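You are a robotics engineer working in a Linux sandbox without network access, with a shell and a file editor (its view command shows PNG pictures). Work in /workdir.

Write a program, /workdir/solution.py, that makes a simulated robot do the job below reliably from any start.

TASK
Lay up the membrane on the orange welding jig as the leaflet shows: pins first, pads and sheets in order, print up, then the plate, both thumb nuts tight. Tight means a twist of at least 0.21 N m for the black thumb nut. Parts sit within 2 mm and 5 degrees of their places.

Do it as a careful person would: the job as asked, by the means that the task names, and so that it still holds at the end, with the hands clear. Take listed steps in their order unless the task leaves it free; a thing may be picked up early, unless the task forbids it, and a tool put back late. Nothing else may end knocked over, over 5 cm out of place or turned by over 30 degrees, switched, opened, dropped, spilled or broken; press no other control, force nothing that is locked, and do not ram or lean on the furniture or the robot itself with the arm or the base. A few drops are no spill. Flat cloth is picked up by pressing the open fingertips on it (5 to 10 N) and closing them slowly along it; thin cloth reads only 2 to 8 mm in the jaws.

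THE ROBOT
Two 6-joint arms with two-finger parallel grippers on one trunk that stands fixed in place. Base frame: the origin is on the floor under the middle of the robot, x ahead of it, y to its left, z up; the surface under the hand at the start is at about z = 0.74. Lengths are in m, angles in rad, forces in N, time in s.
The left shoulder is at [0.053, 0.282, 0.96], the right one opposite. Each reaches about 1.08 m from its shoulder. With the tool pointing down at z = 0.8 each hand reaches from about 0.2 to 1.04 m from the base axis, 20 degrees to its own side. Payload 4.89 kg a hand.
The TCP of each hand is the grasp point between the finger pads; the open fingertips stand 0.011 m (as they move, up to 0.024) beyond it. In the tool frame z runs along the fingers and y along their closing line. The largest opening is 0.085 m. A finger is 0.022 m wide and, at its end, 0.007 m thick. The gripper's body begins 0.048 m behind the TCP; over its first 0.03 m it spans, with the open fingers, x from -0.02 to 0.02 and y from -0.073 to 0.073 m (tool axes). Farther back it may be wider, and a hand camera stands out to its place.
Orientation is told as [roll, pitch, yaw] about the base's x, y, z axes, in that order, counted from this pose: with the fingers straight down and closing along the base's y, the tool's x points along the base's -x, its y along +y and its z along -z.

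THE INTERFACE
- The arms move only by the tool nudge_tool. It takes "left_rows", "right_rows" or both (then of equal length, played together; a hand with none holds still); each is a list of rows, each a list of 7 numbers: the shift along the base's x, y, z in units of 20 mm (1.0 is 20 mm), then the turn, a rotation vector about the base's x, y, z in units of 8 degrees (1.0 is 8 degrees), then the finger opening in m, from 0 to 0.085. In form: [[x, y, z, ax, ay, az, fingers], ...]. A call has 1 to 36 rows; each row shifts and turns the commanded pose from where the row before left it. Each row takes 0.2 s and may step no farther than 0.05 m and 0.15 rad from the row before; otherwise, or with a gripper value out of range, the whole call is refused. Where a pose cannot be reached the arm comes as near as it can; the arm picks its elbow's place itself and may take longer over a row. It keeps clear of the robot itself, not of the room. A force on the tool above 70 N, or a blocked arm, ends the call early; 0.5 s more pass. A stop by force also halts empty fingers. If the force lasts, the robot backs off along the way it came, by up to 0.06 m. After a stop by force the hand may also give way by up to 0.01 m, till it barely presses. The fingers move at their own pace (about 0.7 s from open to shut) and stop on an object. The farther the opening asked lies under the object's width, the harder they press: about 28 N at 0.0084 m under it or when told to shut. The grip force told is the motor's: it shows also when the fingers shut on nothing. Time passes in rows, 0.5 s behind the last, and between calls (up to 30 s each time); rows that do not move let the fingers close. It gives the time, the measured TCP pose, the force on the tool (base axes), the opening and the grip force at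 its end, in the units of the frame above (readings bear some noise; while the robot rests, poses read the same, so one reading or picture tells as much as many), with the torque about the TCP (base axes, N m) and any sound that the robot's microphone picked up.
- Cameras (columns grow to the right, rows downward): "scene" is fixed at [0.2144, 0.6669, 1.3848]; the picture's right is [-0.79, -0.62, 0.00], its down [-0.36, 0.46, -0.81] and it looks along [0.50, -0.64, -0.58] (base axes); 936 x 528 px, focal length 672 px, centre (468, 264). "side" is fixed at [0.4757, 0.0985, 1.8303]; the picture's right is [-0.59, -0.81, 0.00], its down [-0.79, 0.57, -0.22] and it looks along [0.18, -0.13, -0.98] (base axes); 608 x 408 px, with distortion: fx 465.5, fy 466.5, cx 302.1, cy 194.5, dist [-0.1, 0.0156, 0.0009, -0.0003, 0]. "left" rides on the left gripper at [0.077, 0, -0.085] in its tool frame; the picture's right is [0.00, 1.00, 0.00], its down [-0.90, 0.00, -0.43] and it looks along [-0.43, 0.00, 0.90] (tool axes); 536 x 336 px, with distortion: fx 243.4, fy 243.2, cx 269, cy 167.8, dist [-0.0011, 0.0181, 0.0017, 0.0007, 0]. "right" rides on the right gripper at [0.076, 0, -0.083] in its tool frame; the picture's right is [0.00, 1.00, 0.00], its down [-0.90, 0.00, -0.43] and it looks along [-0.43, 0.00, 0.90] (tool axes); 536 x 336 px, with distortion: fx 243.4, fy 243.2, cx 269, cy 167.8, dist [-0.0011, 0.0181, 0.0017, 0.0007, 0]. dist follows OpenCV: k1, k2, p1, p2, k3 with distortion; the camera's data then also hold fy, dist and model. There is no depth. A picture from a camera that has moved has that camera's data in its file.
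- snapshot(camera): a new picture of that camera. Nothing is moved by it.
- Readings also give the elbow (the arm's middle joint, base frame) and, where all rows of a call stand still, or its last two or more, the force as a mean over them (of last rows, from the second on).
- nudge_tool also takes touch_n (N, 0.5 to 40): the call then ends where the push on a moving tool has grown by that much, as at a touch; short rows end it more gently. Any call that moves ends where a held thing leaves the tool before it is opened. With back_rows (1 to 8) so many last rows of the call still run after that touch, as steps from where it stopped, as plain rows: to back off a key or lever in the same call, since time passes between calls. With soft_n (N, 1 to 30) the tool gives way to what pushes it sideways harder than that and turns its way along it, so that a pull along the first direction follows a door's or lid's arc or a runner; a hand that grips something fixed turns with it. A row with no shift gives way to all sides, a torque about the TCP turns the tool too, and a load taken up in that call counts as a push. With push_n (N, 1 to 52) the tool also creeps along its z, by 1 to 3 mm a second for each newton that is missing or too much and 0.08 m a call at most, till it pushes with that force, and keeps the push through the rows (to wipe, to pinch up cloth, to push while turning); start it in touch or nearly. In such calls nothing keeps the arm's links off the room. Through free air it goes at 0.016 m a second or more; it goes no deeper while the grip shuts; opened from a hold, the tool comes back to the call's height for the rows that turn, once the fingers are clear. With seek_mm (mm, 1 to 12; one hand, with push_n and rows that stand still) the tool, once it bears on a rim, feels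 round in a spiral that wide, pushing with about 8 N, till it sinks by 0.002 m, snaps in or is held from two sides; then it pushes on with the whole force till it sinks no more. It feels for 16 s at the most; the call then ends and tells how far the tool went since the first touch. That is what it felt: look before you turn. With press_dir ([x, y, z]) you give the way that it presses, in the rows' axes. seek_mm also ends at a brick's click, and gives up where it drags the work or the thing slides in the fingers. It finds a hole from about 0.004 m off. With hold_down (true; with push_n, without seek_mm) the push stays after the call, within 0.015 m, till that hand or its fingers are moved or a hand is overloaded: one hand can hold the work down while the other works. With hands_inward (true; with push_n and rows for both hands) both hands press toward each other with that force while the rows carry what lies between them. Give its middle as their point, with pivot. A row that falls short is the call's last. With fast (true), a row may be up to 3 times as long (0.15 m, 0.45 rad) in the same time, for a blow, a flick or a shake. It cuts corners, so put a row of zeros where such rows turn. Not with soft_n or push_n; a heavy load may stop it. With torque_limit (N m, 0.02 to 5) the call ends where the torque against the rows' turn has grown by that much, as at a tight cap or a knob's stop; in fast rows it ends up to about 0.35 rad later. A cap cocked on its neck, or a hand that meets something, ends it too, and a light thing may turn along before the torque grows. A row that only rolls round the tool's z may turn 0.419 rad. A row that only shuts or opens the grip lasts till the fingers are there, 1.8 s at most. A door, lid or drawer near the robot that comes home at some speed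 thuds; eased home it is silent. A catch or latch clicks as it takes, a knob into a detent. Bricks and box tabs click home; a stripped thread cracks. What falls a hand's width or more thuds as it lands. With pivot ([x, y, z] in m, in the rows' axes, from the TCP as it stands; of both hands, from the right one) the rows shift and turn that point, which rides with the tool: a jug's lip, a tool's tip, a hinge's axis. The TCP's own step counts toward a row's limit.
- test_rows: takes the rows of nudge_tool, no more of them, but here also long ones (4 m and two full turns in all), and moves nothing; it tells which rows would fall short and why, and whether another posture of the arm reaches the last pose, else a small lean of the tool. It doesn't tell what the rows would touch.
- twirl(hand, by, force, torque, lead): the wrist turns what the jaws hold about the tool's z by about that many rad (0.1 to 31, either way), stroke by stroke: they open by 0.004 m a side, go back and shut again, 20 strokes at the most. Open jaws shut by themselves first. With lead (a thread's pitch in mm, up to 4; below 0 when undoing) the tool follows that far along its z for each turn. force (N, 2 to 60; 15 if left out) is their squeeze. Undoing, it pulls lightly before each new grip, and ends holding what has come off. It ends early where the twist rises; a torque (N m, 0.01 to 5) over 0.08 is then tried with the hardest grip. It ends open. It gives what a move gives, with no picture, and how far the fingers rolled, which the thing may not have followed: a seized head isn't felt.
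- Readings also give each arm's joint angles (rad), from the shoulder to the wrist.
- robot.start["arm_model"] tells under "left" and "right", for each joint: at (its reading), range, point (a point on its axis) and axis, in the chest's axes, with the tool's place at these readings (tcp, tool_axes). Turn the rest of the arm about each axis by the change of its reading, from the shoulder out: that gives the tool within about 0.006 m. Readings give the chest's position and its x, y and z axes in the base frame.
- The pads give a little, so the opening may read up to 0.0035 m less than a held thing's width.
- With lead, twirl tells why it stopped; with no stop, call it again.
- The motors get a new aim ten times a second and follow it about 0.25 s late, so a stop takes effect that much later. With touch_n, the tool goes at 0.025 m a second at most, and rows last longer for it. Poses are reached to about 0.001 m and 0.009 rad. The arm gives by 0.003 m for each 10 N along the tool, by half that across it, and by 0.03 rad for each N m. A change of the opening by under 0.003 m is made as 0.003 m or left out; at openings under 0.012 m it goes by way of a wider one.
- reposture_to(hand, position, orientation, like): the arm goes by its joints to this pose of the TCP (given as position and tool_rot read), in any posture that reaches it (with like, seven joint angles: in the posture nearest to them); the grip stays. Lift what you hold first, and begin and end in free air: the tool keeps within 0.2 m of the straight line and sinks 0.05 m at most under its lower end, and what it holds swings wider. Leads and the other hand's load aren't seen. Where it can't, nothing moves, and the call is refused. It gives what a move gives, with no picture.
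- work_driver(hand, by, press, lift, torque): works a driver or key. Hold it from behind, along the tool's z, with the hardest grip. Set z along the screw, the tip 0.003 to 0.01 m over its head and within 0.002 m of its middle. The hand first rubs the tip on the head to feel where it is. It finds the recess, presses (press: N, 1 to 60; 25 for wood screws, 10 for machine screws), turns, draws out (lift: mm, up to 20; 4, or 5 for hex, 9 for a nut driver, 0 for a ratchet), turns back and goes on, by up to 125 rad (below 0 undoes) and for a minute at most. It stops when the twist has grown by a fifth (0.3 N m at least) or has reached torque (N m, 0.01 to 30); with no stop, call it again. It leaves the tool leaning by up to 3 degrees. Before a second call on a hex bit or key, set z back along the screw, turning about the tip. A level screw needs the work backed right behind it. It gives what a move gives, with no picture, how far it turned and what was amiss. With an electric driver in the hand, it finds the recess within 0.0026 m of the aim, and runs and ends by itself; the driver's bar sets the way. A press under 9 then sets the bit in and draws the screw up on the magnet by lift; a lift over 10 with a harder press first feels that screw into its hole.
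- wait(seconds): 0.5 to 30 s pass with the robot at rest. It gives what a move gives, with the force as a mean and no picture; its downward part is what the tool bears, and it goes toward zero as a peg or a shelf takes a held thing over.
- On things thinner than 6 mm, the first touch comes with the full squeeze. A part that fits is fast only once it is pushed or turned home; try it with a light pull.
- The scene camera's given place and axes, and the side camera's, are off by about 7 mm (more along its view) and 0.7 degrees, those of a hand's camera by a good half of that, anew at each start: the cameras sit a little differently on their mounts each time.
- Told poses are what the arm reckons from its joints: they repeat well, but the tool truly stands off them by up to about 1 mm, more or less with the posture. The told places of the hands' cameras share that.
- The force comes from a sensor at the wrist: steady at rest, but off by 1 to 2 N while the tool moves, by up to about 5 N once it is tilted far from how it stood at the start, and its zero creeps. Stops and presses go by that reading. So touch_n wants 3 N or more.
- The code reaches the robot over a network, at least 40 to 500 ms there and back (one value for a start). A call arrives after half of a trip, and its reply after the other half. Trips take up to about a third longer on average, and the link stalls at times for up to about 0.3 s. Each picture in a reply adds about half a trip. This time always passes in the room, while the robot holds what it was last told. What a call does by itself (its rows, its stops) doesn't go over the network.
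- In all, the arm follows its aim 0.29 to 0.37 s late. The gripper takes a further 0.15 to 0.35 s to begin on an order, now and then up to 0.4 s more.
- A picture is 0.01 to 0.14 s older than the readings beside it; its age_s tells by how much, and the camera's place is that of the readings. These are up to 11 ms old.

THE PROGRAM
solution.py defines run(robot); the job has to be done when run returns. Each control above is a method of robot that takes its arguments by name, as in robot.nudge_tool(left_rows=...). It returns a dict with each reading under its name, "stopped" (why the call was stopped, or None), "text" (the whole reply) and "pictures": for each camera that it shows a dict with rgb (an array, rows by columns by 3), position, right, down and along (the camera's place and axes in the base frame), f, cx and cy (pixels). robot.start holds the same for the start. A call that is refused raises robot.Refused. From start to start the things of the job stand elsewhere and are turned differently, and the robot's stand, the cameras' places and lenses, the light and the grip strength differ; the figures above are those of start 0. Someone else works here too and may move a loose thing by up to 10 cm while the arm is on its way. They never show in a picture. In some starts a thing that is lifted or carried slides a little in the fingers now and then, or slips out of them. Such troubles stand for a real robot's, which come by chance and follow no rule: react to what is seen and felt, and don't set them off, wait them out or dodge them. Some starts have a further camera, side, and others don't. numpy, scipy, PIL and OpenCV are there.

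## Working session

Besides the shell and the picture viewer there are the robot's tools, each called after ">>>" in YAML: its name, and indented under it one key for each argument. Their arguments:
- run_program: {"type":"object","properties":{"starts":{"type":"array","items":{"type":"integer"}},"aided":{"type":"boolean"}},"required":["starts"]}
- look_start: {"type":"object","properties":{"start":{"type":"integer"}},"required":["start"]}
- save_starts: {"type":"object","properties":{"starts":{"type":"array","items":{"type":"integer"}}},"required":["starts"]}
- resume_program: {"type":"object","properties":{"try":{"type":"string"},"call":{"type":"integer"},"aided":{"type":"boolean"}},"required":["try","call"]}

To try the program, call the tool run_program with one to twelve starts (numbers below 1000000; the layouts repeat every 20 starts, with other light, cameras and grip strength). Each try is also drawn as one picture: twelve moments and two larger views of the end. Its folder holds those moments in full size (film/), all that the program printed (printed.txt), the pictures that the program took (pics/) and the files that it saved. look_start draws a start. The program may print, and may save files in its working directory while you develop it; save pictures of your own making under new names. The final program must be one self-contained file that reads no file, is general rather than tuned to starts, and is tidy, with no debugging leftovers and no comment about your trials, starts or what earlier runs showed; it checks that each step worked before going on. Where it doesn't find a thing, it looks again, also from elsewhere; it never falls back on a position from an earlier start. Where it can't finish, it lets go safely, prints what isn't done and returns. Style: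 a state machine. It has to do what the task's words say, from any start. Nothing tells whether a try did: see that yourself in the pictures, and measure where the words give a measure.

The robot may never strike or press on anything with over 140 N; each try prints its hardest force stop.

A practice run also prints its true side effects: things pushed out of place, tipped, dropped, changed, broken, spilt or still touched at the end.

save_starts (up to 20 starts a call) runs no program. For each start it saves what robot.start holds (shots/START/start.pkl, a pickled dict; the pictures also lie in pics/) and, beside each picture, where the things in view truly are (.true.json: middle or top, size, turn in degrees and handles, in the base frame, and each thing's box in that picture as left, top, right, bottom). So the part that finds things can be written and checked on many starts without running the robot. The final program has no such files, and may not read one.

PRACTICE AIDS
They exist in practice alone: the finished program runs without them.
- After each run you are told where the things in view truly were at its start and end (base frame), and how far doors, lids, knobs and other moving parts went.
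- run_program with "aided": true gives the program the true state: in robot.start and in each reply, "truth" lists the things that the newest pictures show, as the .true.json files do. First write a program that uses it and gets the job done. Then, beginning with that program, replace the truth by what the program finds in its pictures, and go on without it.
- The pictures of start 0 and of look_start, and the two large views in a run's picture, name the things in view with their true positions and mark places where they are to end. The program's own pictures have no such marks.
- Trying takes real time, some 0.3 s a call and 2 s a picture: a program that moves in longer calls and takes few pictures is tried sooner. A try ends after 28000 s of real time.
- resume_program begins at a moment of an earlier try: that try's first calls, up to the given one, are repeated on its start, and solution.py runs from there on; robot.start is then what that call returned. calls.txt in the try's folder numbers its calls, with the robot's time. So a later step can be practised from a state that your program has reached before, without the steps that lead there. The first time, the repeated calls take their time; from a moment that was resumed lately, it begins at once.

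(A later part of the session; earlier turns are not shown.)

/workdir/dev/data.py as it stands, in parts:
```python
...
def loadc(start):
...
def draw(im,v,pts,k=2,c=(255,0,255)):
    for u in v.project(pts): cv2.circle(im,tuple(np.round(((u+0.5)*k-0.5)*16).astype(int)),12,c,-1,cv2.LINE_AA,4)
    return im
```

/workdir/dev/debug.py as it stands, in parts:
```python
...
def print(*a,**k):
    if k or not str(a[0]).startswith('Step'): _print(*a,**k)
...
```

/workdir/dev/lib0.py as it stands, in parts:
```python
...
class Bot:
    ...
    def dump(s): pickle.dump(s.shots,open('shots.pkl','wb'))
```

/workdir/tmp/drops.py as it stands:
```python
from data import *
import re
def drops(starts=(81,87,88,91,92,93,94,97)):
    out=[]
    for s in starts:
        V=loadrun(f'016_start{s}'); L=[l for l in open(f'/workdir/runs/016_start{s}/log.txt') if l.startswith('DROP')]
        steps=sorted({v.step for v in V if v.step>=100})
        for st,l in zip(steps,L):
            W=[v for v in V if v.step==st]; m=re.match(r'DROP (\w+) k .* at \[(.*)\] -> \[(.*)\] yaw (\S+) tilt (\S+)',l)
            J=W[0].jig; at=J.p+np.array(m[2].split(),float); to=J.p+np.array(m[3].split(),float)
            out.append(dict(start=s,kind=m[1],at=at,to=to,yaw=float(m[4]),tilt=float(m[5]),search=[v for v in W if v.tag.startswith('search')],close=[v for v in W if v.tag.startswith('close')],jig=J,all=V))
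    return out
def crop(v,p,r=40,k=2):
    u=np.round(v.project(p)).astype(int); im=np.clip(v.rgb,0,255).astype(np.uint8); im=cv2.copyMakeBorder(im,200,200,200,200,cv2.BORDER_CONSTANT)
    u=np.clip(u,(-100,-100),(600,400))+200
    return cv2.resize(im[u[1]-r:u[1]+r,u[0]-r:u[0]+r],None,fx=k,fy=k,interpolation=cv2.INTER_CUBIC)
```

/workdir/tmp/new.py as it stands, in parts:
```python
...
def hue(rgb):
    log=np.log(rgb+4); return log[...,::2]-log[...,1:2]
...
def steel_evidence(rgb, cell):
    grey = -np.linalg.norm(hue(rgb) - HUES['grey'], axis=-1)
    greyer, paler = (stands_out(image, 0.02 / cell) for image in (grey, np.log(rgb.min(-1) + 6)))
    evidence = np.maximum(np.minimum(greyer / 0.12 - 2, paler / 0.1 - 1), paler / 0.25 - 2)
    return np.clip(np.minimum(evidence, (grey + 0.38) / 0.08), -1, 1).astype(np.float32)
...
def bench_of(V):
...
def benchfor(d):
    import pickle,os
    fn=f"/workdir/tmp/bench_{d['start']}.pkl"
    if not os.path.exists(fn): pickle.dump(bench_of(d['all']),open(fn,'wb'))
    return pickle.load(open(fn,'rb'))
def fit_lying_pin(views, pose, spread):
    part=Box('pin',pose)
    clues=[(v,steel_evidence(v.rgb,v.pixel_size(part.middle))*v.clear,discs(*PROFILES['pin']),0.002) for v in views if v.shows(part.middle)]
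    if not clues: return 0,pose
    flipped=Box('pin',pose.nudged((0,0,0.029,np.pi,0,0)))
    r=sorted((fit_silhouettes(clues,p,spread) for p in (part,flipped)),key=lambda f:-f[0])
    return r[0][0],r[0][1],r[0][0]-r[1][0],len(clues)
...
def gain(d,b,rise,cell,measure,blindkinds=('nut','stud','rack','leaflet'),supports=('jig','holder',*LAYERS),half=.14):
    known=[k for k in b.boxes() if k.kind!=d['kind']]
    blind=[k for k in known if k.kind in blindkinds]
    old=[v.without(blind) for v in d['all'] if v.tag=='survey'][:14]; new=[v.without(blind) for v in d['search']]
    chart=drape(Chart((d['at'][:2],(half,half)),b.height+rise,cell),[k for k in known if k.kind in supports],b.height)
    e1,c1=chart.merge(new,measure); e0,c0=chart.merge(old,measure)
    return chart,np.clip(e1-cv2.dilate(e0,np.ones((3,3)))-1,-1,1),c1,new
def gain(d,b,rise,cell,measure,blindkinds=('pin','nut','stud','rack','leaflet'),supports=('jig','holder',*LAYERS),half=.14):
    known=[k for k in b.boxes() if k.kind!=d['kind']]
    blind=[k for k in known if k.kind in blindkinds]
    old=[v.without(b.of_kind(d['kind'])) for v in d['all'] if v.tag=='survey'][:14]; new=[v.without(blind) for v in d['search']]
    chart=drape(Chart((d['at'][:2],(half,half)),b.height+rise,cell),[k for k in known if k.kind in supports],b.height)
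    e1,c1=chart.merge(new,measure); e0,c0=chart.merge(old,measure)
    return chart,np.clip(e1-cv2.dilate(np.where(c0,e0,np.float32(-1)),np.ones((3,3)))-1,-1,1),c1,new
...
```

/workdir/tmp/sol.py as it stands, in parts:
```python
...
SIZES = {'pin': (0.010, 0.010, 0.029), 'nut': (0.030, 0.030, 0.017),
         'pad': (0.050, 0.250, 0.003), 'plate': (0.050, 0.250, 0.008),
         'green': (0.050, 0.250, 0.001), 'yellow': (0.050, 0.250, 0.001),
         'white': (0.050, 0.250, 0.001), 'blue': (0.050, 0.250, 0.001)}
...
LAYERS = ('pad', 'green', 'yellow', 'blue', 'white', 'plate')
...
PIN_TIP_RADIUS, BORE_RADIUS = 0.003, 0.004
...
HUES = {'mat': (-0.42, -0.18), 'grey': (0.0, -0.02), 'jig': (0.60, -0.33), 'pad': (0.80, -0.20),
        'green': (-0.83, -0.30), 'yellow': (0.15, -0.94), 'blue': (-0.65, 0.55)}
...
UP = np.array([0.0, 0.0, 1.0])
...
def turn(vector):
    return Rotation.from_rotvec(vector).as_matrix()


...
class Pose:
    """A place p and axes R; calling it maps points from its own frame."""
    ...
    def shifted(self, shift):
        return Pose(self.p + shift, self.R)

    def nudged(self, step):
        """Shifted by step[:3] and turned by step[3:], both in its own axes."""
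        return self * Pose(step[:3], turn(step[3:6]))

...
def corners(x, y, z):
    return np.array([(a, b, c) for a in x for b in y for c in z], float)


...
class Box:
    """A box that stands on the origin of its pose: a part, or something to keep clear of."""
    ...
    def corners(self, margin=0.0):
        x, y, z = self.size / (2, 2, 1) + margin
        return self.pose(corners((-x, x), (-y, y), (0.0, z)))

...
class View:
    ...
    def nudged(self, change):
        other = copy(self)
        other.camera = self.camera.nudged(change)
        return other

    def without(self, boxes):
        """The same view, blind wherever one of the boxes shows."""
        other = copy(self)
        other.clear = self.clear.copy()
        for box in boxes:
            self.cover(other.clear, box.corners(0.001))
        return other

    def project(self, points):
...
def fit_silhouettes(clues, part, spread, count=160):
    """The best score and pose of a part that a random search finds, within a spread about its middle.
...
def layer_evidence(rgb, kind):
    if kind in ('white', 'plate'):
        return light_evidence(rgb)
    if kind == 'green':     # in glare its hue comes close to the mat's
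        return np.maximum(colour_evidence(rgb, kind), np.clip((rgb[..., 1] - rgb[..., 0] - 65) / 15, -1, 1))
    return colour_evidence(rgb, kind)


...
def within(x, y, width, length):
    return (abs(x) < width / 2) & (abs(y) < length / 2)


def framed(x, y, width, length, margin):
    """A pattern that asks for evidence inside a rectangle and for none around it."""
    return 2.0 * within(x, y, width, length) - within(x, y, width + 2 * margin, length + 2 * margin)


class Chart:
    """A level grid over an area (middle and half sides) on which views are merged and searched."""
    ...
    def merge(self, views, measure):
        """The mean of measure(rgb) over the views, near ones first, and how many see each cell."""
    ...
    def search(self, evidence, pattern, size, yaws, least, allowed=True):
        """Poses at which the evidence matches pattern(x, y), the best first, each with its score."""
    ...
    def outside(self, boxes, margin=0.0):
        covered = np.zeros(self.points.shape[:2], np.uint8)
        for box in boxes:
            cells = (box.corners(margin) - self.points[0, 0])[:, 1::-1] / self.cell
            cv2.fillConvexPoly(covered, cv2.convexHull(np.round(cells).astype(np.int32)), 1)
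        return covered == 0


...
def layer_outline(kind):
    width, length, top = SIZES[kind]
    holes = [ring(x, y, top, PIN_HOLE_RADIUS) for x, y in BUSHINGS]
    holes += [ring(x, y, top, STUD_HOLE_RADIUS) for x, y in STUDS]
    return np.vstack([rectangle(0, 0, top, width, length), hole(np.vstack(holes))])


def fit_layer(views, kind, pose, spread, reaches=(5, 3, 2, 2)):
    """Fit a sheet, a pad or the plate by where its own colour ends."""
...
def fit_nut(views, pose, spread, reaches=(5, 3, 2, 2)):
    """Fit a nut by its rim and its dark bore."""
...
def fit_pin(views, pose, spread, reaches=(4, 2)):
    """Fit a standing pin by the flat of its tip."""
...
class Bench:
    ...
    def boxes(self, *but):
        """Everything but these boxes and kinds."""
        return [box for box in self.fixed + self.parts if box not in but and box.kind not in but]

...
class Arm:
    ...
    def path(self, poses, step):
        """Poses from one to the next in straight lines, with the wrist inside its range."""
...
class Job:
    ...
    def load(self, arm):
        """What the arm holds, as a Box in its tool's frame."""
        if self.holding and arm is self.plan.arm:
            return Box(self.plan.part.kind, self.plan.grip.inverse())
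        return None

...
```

View /workdir/tmp/o.png

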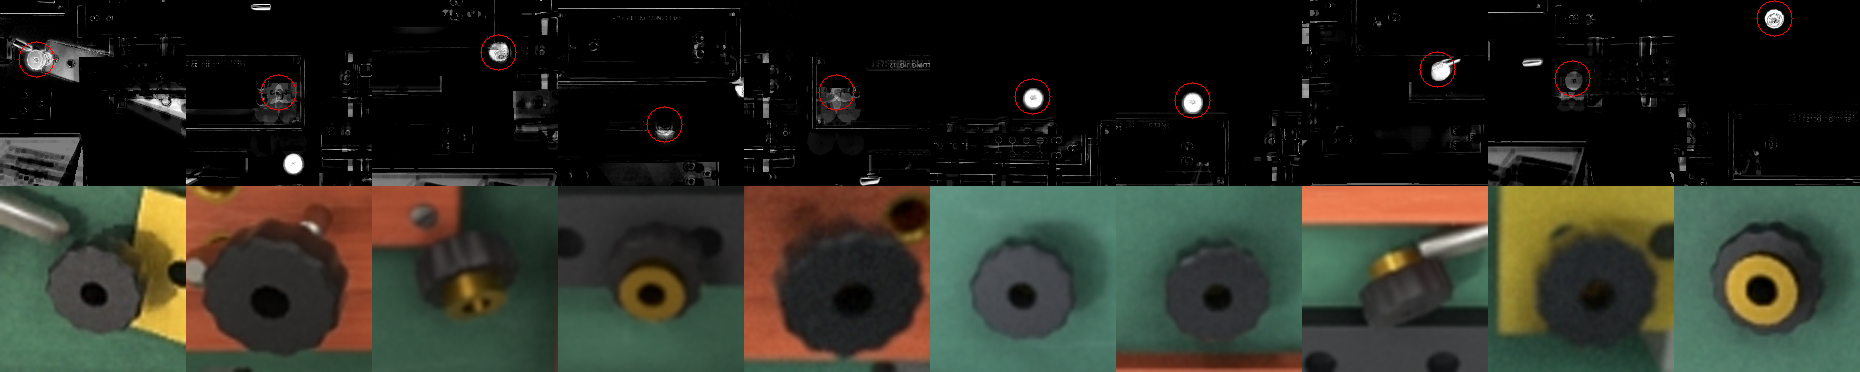

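```bash
cd /workdir; cat >> tmp/new.py <<'E'
def own_evidence(rgb,kind):
    ev=layer_evidence(rgb,kind)
    if kind=='pad':
        h=hue(rgb); ev=np.minimum(ev,np.clip((np.linalg.norm(h-HUES['jig'],axis=-1)-np.linalg.norm(h-HUES['pad'],axis=-1))/.1,-1,1))
    return ev.astype(np.float32)
def fallen_layer(views,kind,poses):
    w,l,t=SIZES[kind]; pts=corners((-w/2,w/2),(-l/2,l/2),(t,))
    E=[own_evidence(v.rgb,kind)*v.clear for v in views]; R=[]
    for pose in poses:
        for band,spread in ((.012,(.008,.012,.012,.1,.3,.05)),(.004,(.002,.003,.003,.02,.1,.01))):
            s,pose=fit_silhouettes([(v,e,pts,band) for v,e in zip(views,E)],Box(kind,pose),spread)
        fits=[fit_layer(views,kind,pose.nudged((0,0,0,0,0,end)),(.002,.003,.003,.02,.1,.01)) for end in (0,np.pi)]
        R.append((s,pose,sorted(fits,key=lambda f:-f.count)))
    return R
E
cat > tmp/u5.py <<'E'
from new import *
import time
ims=[]
for d in drops():
    if d['kind'] not in LAYERS: continue
    b=benchfor(d); t=time.time(); kind=d['kind']; C=[]
    for rise in (.01,.035,.06):
        chart,g,c,views=gain(d,b,rise,.003,lambda rgb:own_evidence(rgb,kind),blindkinds=('leaflet',),supports=(),half=.25)
        for k,(pose,score) in zip(range(1),chart.search(g,lambda x,y:framed(x,y,.05,.25,.012),0.15,np.radians(np.arange(-90,90,4)),0.2)): C.append((score,pose))
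    R=fallen_layer(views,kind,[c[1] for c in C])
    print(d['start'],kind,(d['to']-b.jig.p).round(3),d['tilt'],f'{time.time()-t:.1f}')
    for (sc,_),(s,pose,fits) in zip(C,R):
        f=fits[0]; print('      ',round(float(sc),2),round(s,2),'share',round(f.share,2),f.count,fits[1].count,((Box(kind,f.pose).middle-d['to'])*1000).round(1),round(np.degrees(f.pose.tilt)),round(np.degrees(f.pose.yaw)))
    if not R: continue
    f=max((r[2][0] for r in R),key=lambda f:f.count)
    v=min(d['search'],key=lambda v:np.linalg.norm(v.project(f.pose.p)-(268,130))); ims.append(draw(big(v,1),v,f.pose(layer_outline(kind)[:,:3]),1))
while len(ims)%4: ims.append(ims[0]*0)
cv2.imwrite('tmp/o.png',np.vstack([np.hstack(ims[k:k+4]) for k in range(0,len(ims),4)])[...,::-1])
E
tmp/py tmp/u5.py 2>&1 | sed 's/np.float64//g; s/(\([0-9.]*\))/\1/g'
```

```text
81 green [ 0.145 -0.297  0.028] 0.0 1.3
       0.59 0.57 share 0.93 730 609 [-84.3 165.9  -0.7] 6 0
       0.71 0.57 share 0.93 731 607 [-84.3 165.9  -0.7] 6 0
       0.44 0.57 share 0.93 729 607 [-84.3 165.9  -0.7] 6 0
81 pad [ 0.063 -0.299  0.029] 0.0 1.4
       0.55 0.55 share 0.65 411 360 [-29.9 179.5  -2.5] 21 -17
       0.55 0.56 share 0.65 409 359 [-29.9 179.5  -2.5] 21 -17
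       0.37 0.56 share 0.65 409 360 [-29.9 179.5  -2.5] 21 -17
87 green [ 0.143 -0.296  0.028] 0.0 1.3
       0.61 0.53 share 0.87 709 558 [-63.1 156.2   0.2] 7 0
       0.73 0.53 share 0.87 707 558 [-63.1 156.2   0.2] 7 0
       0.49 0.53 share 0.87 709 556 [-63.1 156.2   0.2] 7 0
87 yellow [-0.075  0.087  0.008] 13.0 1.2
       0.78 0.51 share 0.89 702 589 [-0.1 -0.   0.3] 12 5
       0.58 0.51 share 0.89 700 589 [-0.1 -0.   0.3] 12 5
       0.4 0.48 share 0.89 700 586 [-0.1 -0.   0.3] 12 5
87 pad [0.063 0.298 0.029] 0.0 1.4
       0.67 0.65 share 0.85 539 435 [   0.7 -108.7   -1.8] 6 1
       0.81 0.65 share 0.85 539 435 [   0.7 -108.7   -1.8] 6 1
       0.53 0.65 share 0.85 539 435 [   0.7 -108.7   -1.8] 6 1
88 green [ 0.073 -0.131  0.028] 7.0 1.3
       0.59 0.5 share 0.98 804 655 [ 0.4 -0.1 -0.3] 6 1
       0.68 0.5 share 0.98 804 655 [ 0.4 -0.1 -0.3] 6 1
       0.45 0.5 share 0.98 804 655 [ 0.4 -0.1 -0.3] 6 1
88 yellow [ 0.031 -0.013  0.027] 31.0 1.3
       0.6 0.71 share 0.66 421 356 [ 2.5  0.3 -1.9] 32 -1
       0.62 0.71 share 0.65 416 359 [ 2.6  0.3 -1.9] 32 -1
       0.48 0.71 share 0.66 421 356 [ 2.5  0.3 -2. ] 32 -1
88 pad [0.061 0.158 0.025] 6.0 1.4
       0.7 0.66 share 0.99 629 531 [ 0.6 -0.2  0. ] 5 15
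       0.81 0.66 share 0.99 629 531 [ 0.6 -0.2  0. ] 5 15
       0.49 0.66 share 0.99 629 531 [ 0.6 -0.2  0. ] 5 15
91 green [ 0.113 -0.155  0.026] 10.0 1.3
       0.54 0.61 share 0.97 935 779 [-1.2  0.2  1. ] 11 2
       0.68 0.61 share 0.97 935 780 [-1.2  0.2  1. ] 11 2
       0.49 0.61 share 0.97 935 780 [-1.2  0.2  1. ] 11 2
91 yellow [0.049 0.114 0.026] 7.0 1.3
       0.59 0.61 share 0.98 769 644 [-0.4  0.5  1.1] 7 10
       0.69 0.61 share 0.98 769 644 [-0.4  0.5  1.1] 7 10
       0.46 0.61 share 0.98 769 644 [-0.4  0.5  1.1] 7 10
91 pad [0.024 0.123 0.029] 27.0 1.3
       0.62 0.56 share 0.92 539 445 [-0.8  1.   1.2] 28 24
       0.65 0.57 share 0.92 539 449 [-0.8  1.   1.2] 28 24
       0.46 0.56 share 0.92 539 446 [-0.8  1.   1.2] 28 24
92 green [-0.002 -0.007  0.076] 9.0 1.2
       0.36 0.27 share 0.18 99 95 [  8.8  26.7 -27.3] 43 -178
       0.46 0.4 share 0.92 432 354 [ 0.1  0.8 -0. ] 8 0
       0.57 0.4 share 0.92 433 354 [ 0.1  0.8 -0. ] 8 0
92 yellow [0.066 0.109 0.025] 6.0 1.4
       0.6 0.64 share 0.99 836 701 [0.2 0.6 0.3] 6 19
       0.66 0.64 share 0.99 837 701 [0.2 0.6 0.3] 6 19
       0.4 0.64 share 0.99 836 701 [0.2 0.6 0.3] 6 19
92 pad [ 0.073 -0.126  0.024] 176.0 1.6
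       0.68 0.72 share 0.99 725 617 [ 0.3  0.1 -0.1] 4 -10
       0.77 0.72 share 0.99 727 615 [ 0.3  0.1 -0.1] 4 -10
       0.48 0.72 share 0.99 728 616 [ 0.3  0.1 -0.1] 4 -10
93 green [ 0.088 -0.146  0.028] 8.0 1.4
       0.6 0.58 share 0.94 811 659 [0.6 0.8 0.2] 7 1
       0.68 0.58 share 0.94 810 660 [0.6 0.8 0.2] 7 1
       0.53 0.58 share 0.94 810 659 [0.6 0.8 0.2] 7 1
93 yellow [-0.     0.     0.035] 3.0 1.4
       0.52 0.59 share 0.95 736 594 [0.9 0.7 0.8] 3 0
       0.72 0.59 share 0.95 736 594 [0.9 0.7 0.8] 3 0
       0.48 0.59 share 0.95 736 594 [0.9 0.7 0.8] 3 0
93 pad [ 0.018 -0.125  0.041] 50.0 1.5
       0.35 0.31 share 0.3 198 188 [ 17.6   8.5 -43.6] 39 179
       0.36 0.47 share 0.69 376 366 [0.9 1.4 1.2] 50 -4
       0.39 0.45 share 0.71 386 365 [0.9 1.3 1.2] 50 -4
94 green [ 0.048 -0.056  0.029] 2.0 1.3
       0.54 0.54 share 0.96 603 506 [1.3 1.8 1.1] 2 -14
       0.81 0.54 share 0.96 604 506 [1.3 1.8 1.1] 2 -14
       0.54 0.54 share 0.96 604 506 [1.3 1.8 1.1] 2 -14
94 yellow [0.047 0.123 0.03 ] 18.0 1.4
       0.56 0.45 share 0.77 630 454 [0.9 2.2 0.4] 17 0
       0.65 0.45 share 0.77 628 440 [0.9 2.2 0.4] 17 0
       0.48 0.45 share 0.77 629 443 [0.9 2.2 0.4] 17 0
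94 pad [0.027 0.124 0.035] 11.0 1.6
       0.58 0.61 share 0.92 557 454 [0.7 2.4 0.9] 11 7
       0.82 0.61 share 0.92 557 454 [0.7 2.4 0.9] 11 7
       0.57 0.61 share 0.92 557 454 [0.7 2.4 0.9] 11 7
97 green [ 0.144 -0.295  0.028] 0.0 1.5
       0.62 0.65 share 0.97 746 619 [-98.1 242.5  -2.7] 12 -11
       0.73 0.65 share 0.97 746 620 [-98.1 242.5  -2.7] 12 -11
       0.48 0.65 share 0.97 746 619 [-98.1 242.5  -2.7] 12 -11
97 yellow [0.144 0.293 0.028] 0.0 1.5
       0.53 0.56 share 0.96 725 606 [-111.6 -183.4    3.3] 1 -3
       0.78 0.56 share 0.96 722 606 [-111.6 -183.4    3.3] 1 -3
       0.51 0.56 share 0.96 721 605 [-111.6 -183.4    3.3] 1 -3
97 pad [0.062 0.297 0.029] 0.0 1.6
       0.55 0.57 share 0.91 554 473 [  -7.2 -128.4   -1.8] 4 2
       0.71 0.56 share 0.91 555 472 [  -7.2 -128.4   -1.8] 4 2
       0.44 0.57 share 0.91 554 473 [  -7.2 -128.4   -1.8] 4 2
```

View /workdir/tmp/o.png

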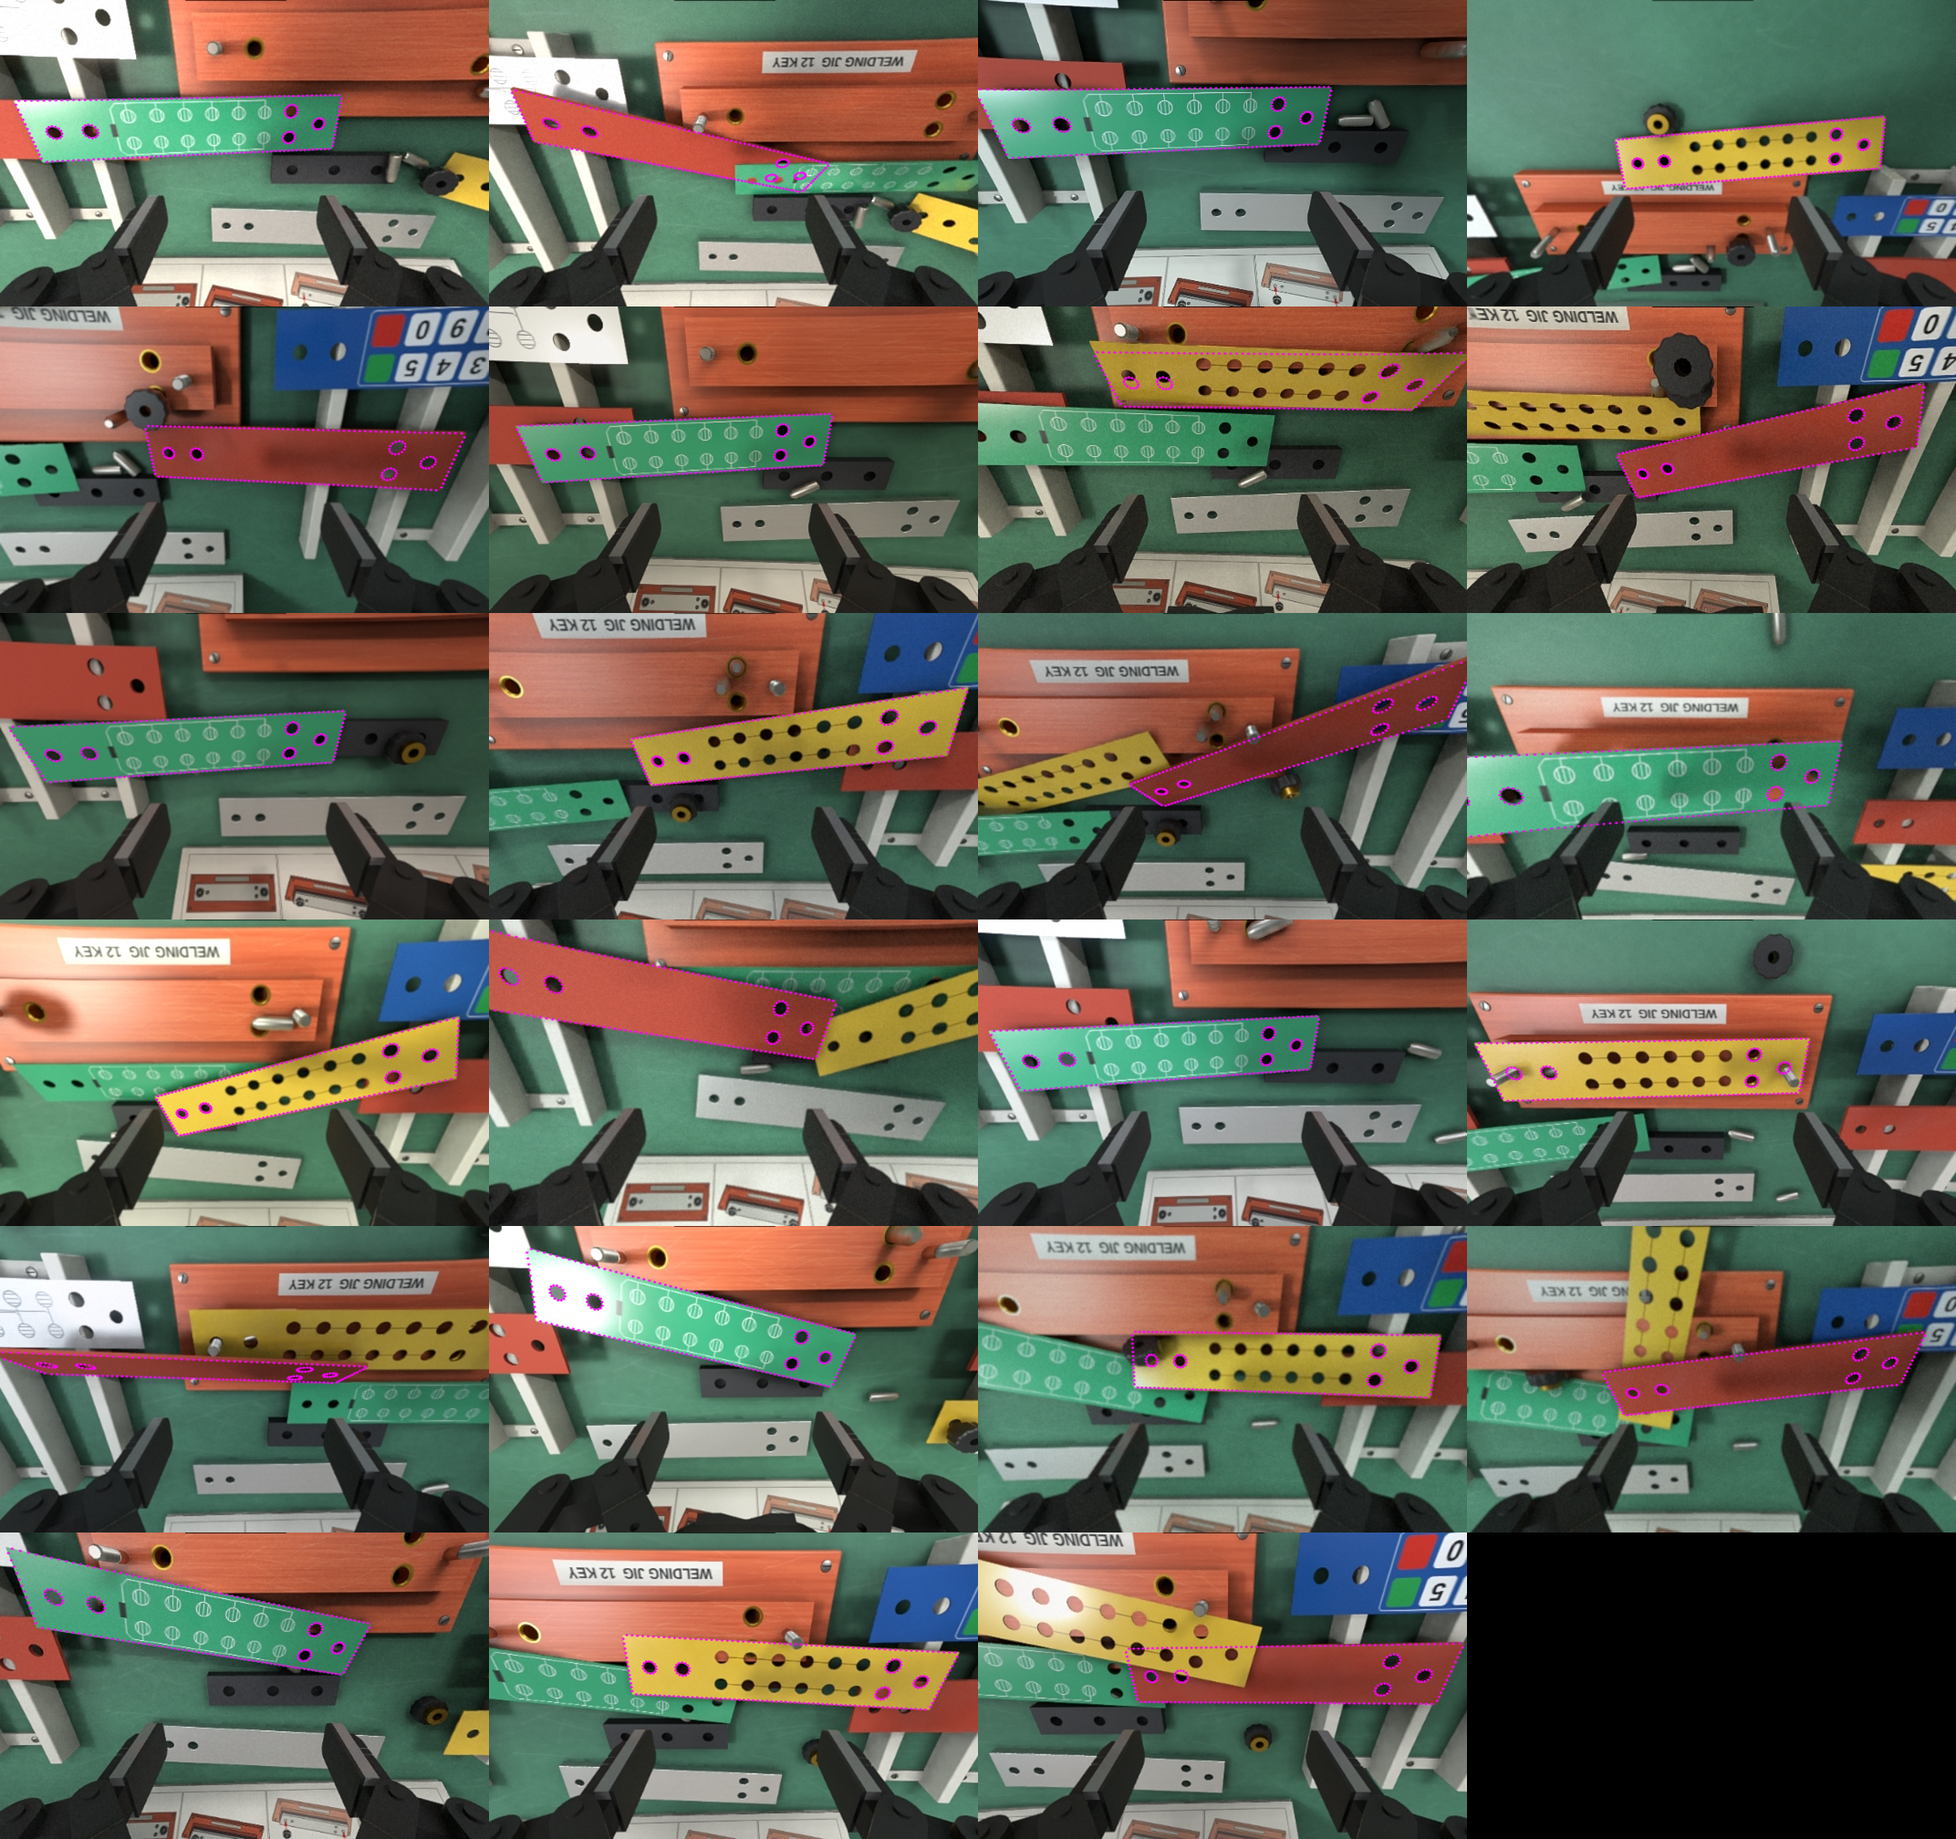

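```bash
cd /workdir; cat > tmp/u6.py <<'E'
from new import *
import os,pickle
width,_,length=SIZES['pin']
def pl(x, y):
    around = 1.0 * within(x, y, length + 0.013, 0.022) - within(x, y, length + 0.005, 0.014)
    return within(x, y, length - 0.003, 0.007) - around
def ps(x, y):
    r = np.hypot(x, y)
    return 1.0 * (r < PIN_TIP_RADIUS) - (abs(r - 0.008) < 0.002)
def pn(x, y):
    r = np.hypot(x, y)
    return 1.0 * (r < 0.012) - (abs(r - 0.022) < 0.004)
for s in STARTS:
    J,V,T=loadc(s); W=[v for v in V if v.tag=='survey']
    fn=f'tmp/bench_{s}.pkl'
    if not os.path.exists(fn): pickle.dump(bench_of(V),open(fn,'wb'))
    b=pickle.load(open(fn,'rb'))
    def err(kind,p):
        L=[t for t in T if kind in t['name'] and (kind=='pin')==('register' in t['name'])]
        return round(min(np.linalg.norm(p-t['centre']) for t in L)*1000)
    chart=Chart(b.whole,b.height+.030,.001); ev,c=chart.merge(W,lambda rgb:steel_evidence(rgb,.001)); L=[]
    for k,(pose,score) in zip(range(6),chart.search(ev,ps,0.012,[0],0.3,(c>1)&chart.outside(b.boxes('pin','holder'),.004))):
        fit=fit_pin(W,pose.shifted(-length*UP),(.002,.002,.002,0,0,0)); L.append((round(float(score),2),round(fit.share,2),err('pin',Box('pin',fit.pose).middle)))
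    print(s,'stand',L)
    views=[v.without(b.boxes()) for v in W]
    chart=Chart(b.whole,b.height+.005,.001); ev,c=chart.merge(views,lambda rgb:steel_evidence(rgb,.001)); L=[]
    for k,(pose,score) in zip(range(3),chart.search(ev,pl,0.024,np.radians(np.arange(0,180,10)),0.4,c>1)):
        r=fit_lying_pin(views,pose*Pose((-length/2,0,0),turn((0,np.pi/2,0))),(.002,.002,.002,.1,.03,0)); L.append((round(float(score),2),round(r[0],2),err('pin',Box('pin',r[1]).middle),(pose.p-b.jig.p)[:2].round(2).tolist()))
    print('   lying',L)
    views=[v.without(b.boxes('pin','nut')) for v in W]
    chart=Chart(b.whole,b.height+.017,.0015); ev,c=chart.merge(views,nut_evidence); L=[]
    for k,(pose,score) in zip(range(4),chart.search(ev,pn,0.03,[0],0.3)):
        fit=fit_nut(views,pose.shifted(-.017*UP),(.003,.003,.001,0,0,0)); L.append((round(float(score),2),round(fit.share,2),err('nut',Box('nut',fit.pose).middle)))
    print('   nuts',L)
E
tmp/py tmp/u6.py 2>&1 | sed 's/np.float64//g; s/(\([0-9.]*\))/\1/g'
```

```text
20 stand [(0.91, 0.79, 2), (0.85, 0.72, 2), (0.82, 0.7, 2), (0.45, 0.27, 133), (0.33, 0.26, 177), (0.32, 0.3, 52)]
   lying []
   nuts [(1.0, 0.67, 1), (0.98, 0.74, 1), (0.5, 0.21, 232), (0.38, 0.0, 182)]
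21 stand [(0.78, 0.87, 2), (0.72, 0.76, 2), (0.57, 0.71, 1), (0.39, 0.22, 61), (0.37, 0.33, 183), (0.36, 0.41, 278)]
   lying []
   nuts [(0.99, 0.9, 1), (0.93, 0.81, 1), (0.46, 0.07, 94), (0.42, 0.07, 69)]
22 stand [(0.87, 0.74, 2), (0.64, 0.56, 1), (0.58, 0.61, 4), (0.42, 0.5, 294), (0.39, 0.22, 179), (0.37, 0.28, 239)]
   lying []
   nuts [(0.99, 1.0, 2), (0.91, 0.62, 1), (0.49, 0.06, 232), (0.42, 0.1, 201)]
23 stand [(0.8, 0.86, 1), (0.79, 0.86, 2), (0.79, 0.74, 1), (0.43, 0.19, 259), (0.35, 0.46, 263), (0.35, 0.35, 366)]
   lying []
   nuts [(0.99, 0.84, 1), (0.98, 0.82, 1), (0.49, 0.23, 402), (0.37, 0.0, 259)]
24 stand [(0.84, 0.9, 2), (0.81, 0.56, 2), (0.62, 0.66, 2), (0.38, 0.26, 300), (0.32, 0.22, 159), (0.32, 0.3, 111)]
   lying []
   nuts [(0.98, 0.67, 1), (0.97, 0.87, 1), (0.35, 0.0, 108), (0.35, 0.0, 207)]
25 stand [(0.85, 0.68, 1), (0.77, 0.72, 1), (0.74, 0.77, 1), (0.34, 0.39, 134), (0.33, 0.32, 317), (0.32, 0.11, 272)]
   lying []
   nuts [(0.97, 0.85, 1), (0.85, 0.6, 1), (0.43, 0.03, 98), (0.37, 0.02, 118)]
26 stand [(0.89, 0.84, 1), (0.82, 0.83, 1), (0.73, 0.71, 1), (0.42, 0.41, 125), (0.41, 0.17, 93), (0.34, 0.29, 224)]
   lying []
   nuts [(0.99, 0.91, 0), (0.84, 0.62, 1), (0.56, 0.09, 112), (0.36, 0.0, 160)]
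27 stand [(0.89, 0.82, 1), (0.82, 0.63, 1), (0.53, 0.66, 1), (0.38, 0.29, 112), (0.33, 0.3, 51), (0.3, 0.14, 93)]
   lying []
   nuts [(0.97, 0.82, 1), (0.96, 0.78, 1), (0.46, 0.1, 288), (0.41, 0.12, 272)]
28 stand [(0.75, 0.6, 1), (0.61, 0.49, 4), (0.49, 0.26, 206), (0.4, 0.22, 15), (0.38, 0.59, 279), (0.36, 0.5, 276)]
   lying [(0.73, 0.44, 2, [0.08, 0.09])]
   nuts [(0.97, 0.79, 1), (0.96, 0.52, 1), (0.51, 0.25, 223), (0.36, 0.0, 180)]
29 stand [(0.89, 0.79, 2), (0.74, 0.74, 3), (0.63, 0.61, 4), (0.52, 0.21, 172), (0.49, 0.35, 342), (0.32, 0.26, 217)]
   lying []
   nuts [(0.99, 0.85, 1), (0.79, 0.77, 1), (0.5, 0.18, 351), (0.36, 0.0, 109)]
30 stand [(0.86, 0.76, 1), (0.8, 0.59, 1), (0.48, 0.33, 13), (0.43, 0.19, 206), (0.36, 0.17, 12), (0.31, 0.18, 129)]
   lying [(0.73, 0.43, 2, [0.08, 0.09])]
   nuts [(0.98, 0.78, 1), (0.85, 0.8, 1), (0.55, 0.12, 226), (0.35, 0.0, 67)]
31 stand [(0.79, 0.69, 1), (0.77, 0.84, 1), (0.71, 0.64, 1), (0.49, 0.31, 258), (0.33, 0.45, 334), (0.32, 0.43, 147)]
   lying []
   nuts [(0.99, 0.93, 1), (0.98, 0.85, 1), (0.37, 0.0, 147), (0.37, 0.0, 48)]
32 stand [(0.93, 0.86, 1), (0.7, 0.79, 0), (0.67, 0.6, 1), (0.47, 0.2, 250), (0.35, 0.31, 47), (0.35, 0.3, 109)]
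   lying []
   nuts [(0.99, 0.94, 0), (0.99, 0.78, 1), (0.5, 0.1, 452), (0.36, 0.0, 263)]
34 stand [(0.85, 0.78, 1), (0.83, 0.81, 2), (0.66, 0.7, 1), (0.5, 0.28, 141), (0.41, 0.47, 95), (0.34, 0.32, 198)]
   lying []
   nuts [(0.99, 0.92, 1), (0.99, 0.9, 2), (0.58, 0.14, 75), (0.37, 0.0, 276)]
36 stand [(0.86, 0.71, 2), (0.74, 0.53, 2), (0.72, 0.61, 2), (0.4, 0.27, 169), (0.39, 0.39, 362), (0.37, 0.36, 244)]
   lying []
   nuts [(0.97, 0.87, 1), (0.57, 0.07, 312), (0.37, 0.0, 154), (0.34, 0.2, 286)]
50 stand [(0.83, 0.84, 1), (0.69, 0.65, 0), (0.47, 0.32, 14), (0.45, 0.19, 206), (0.35, 0.2, 28), (0.31, 0.18, 81)]
   lying [(0.78, 0.34, 1, [0.08, 0.09])]
   nuts [(0.97, 0.61, 2), (0.79, 0.73, 2), (0.55, 0.08, 227), (0.35, 0.0, 64)]
```

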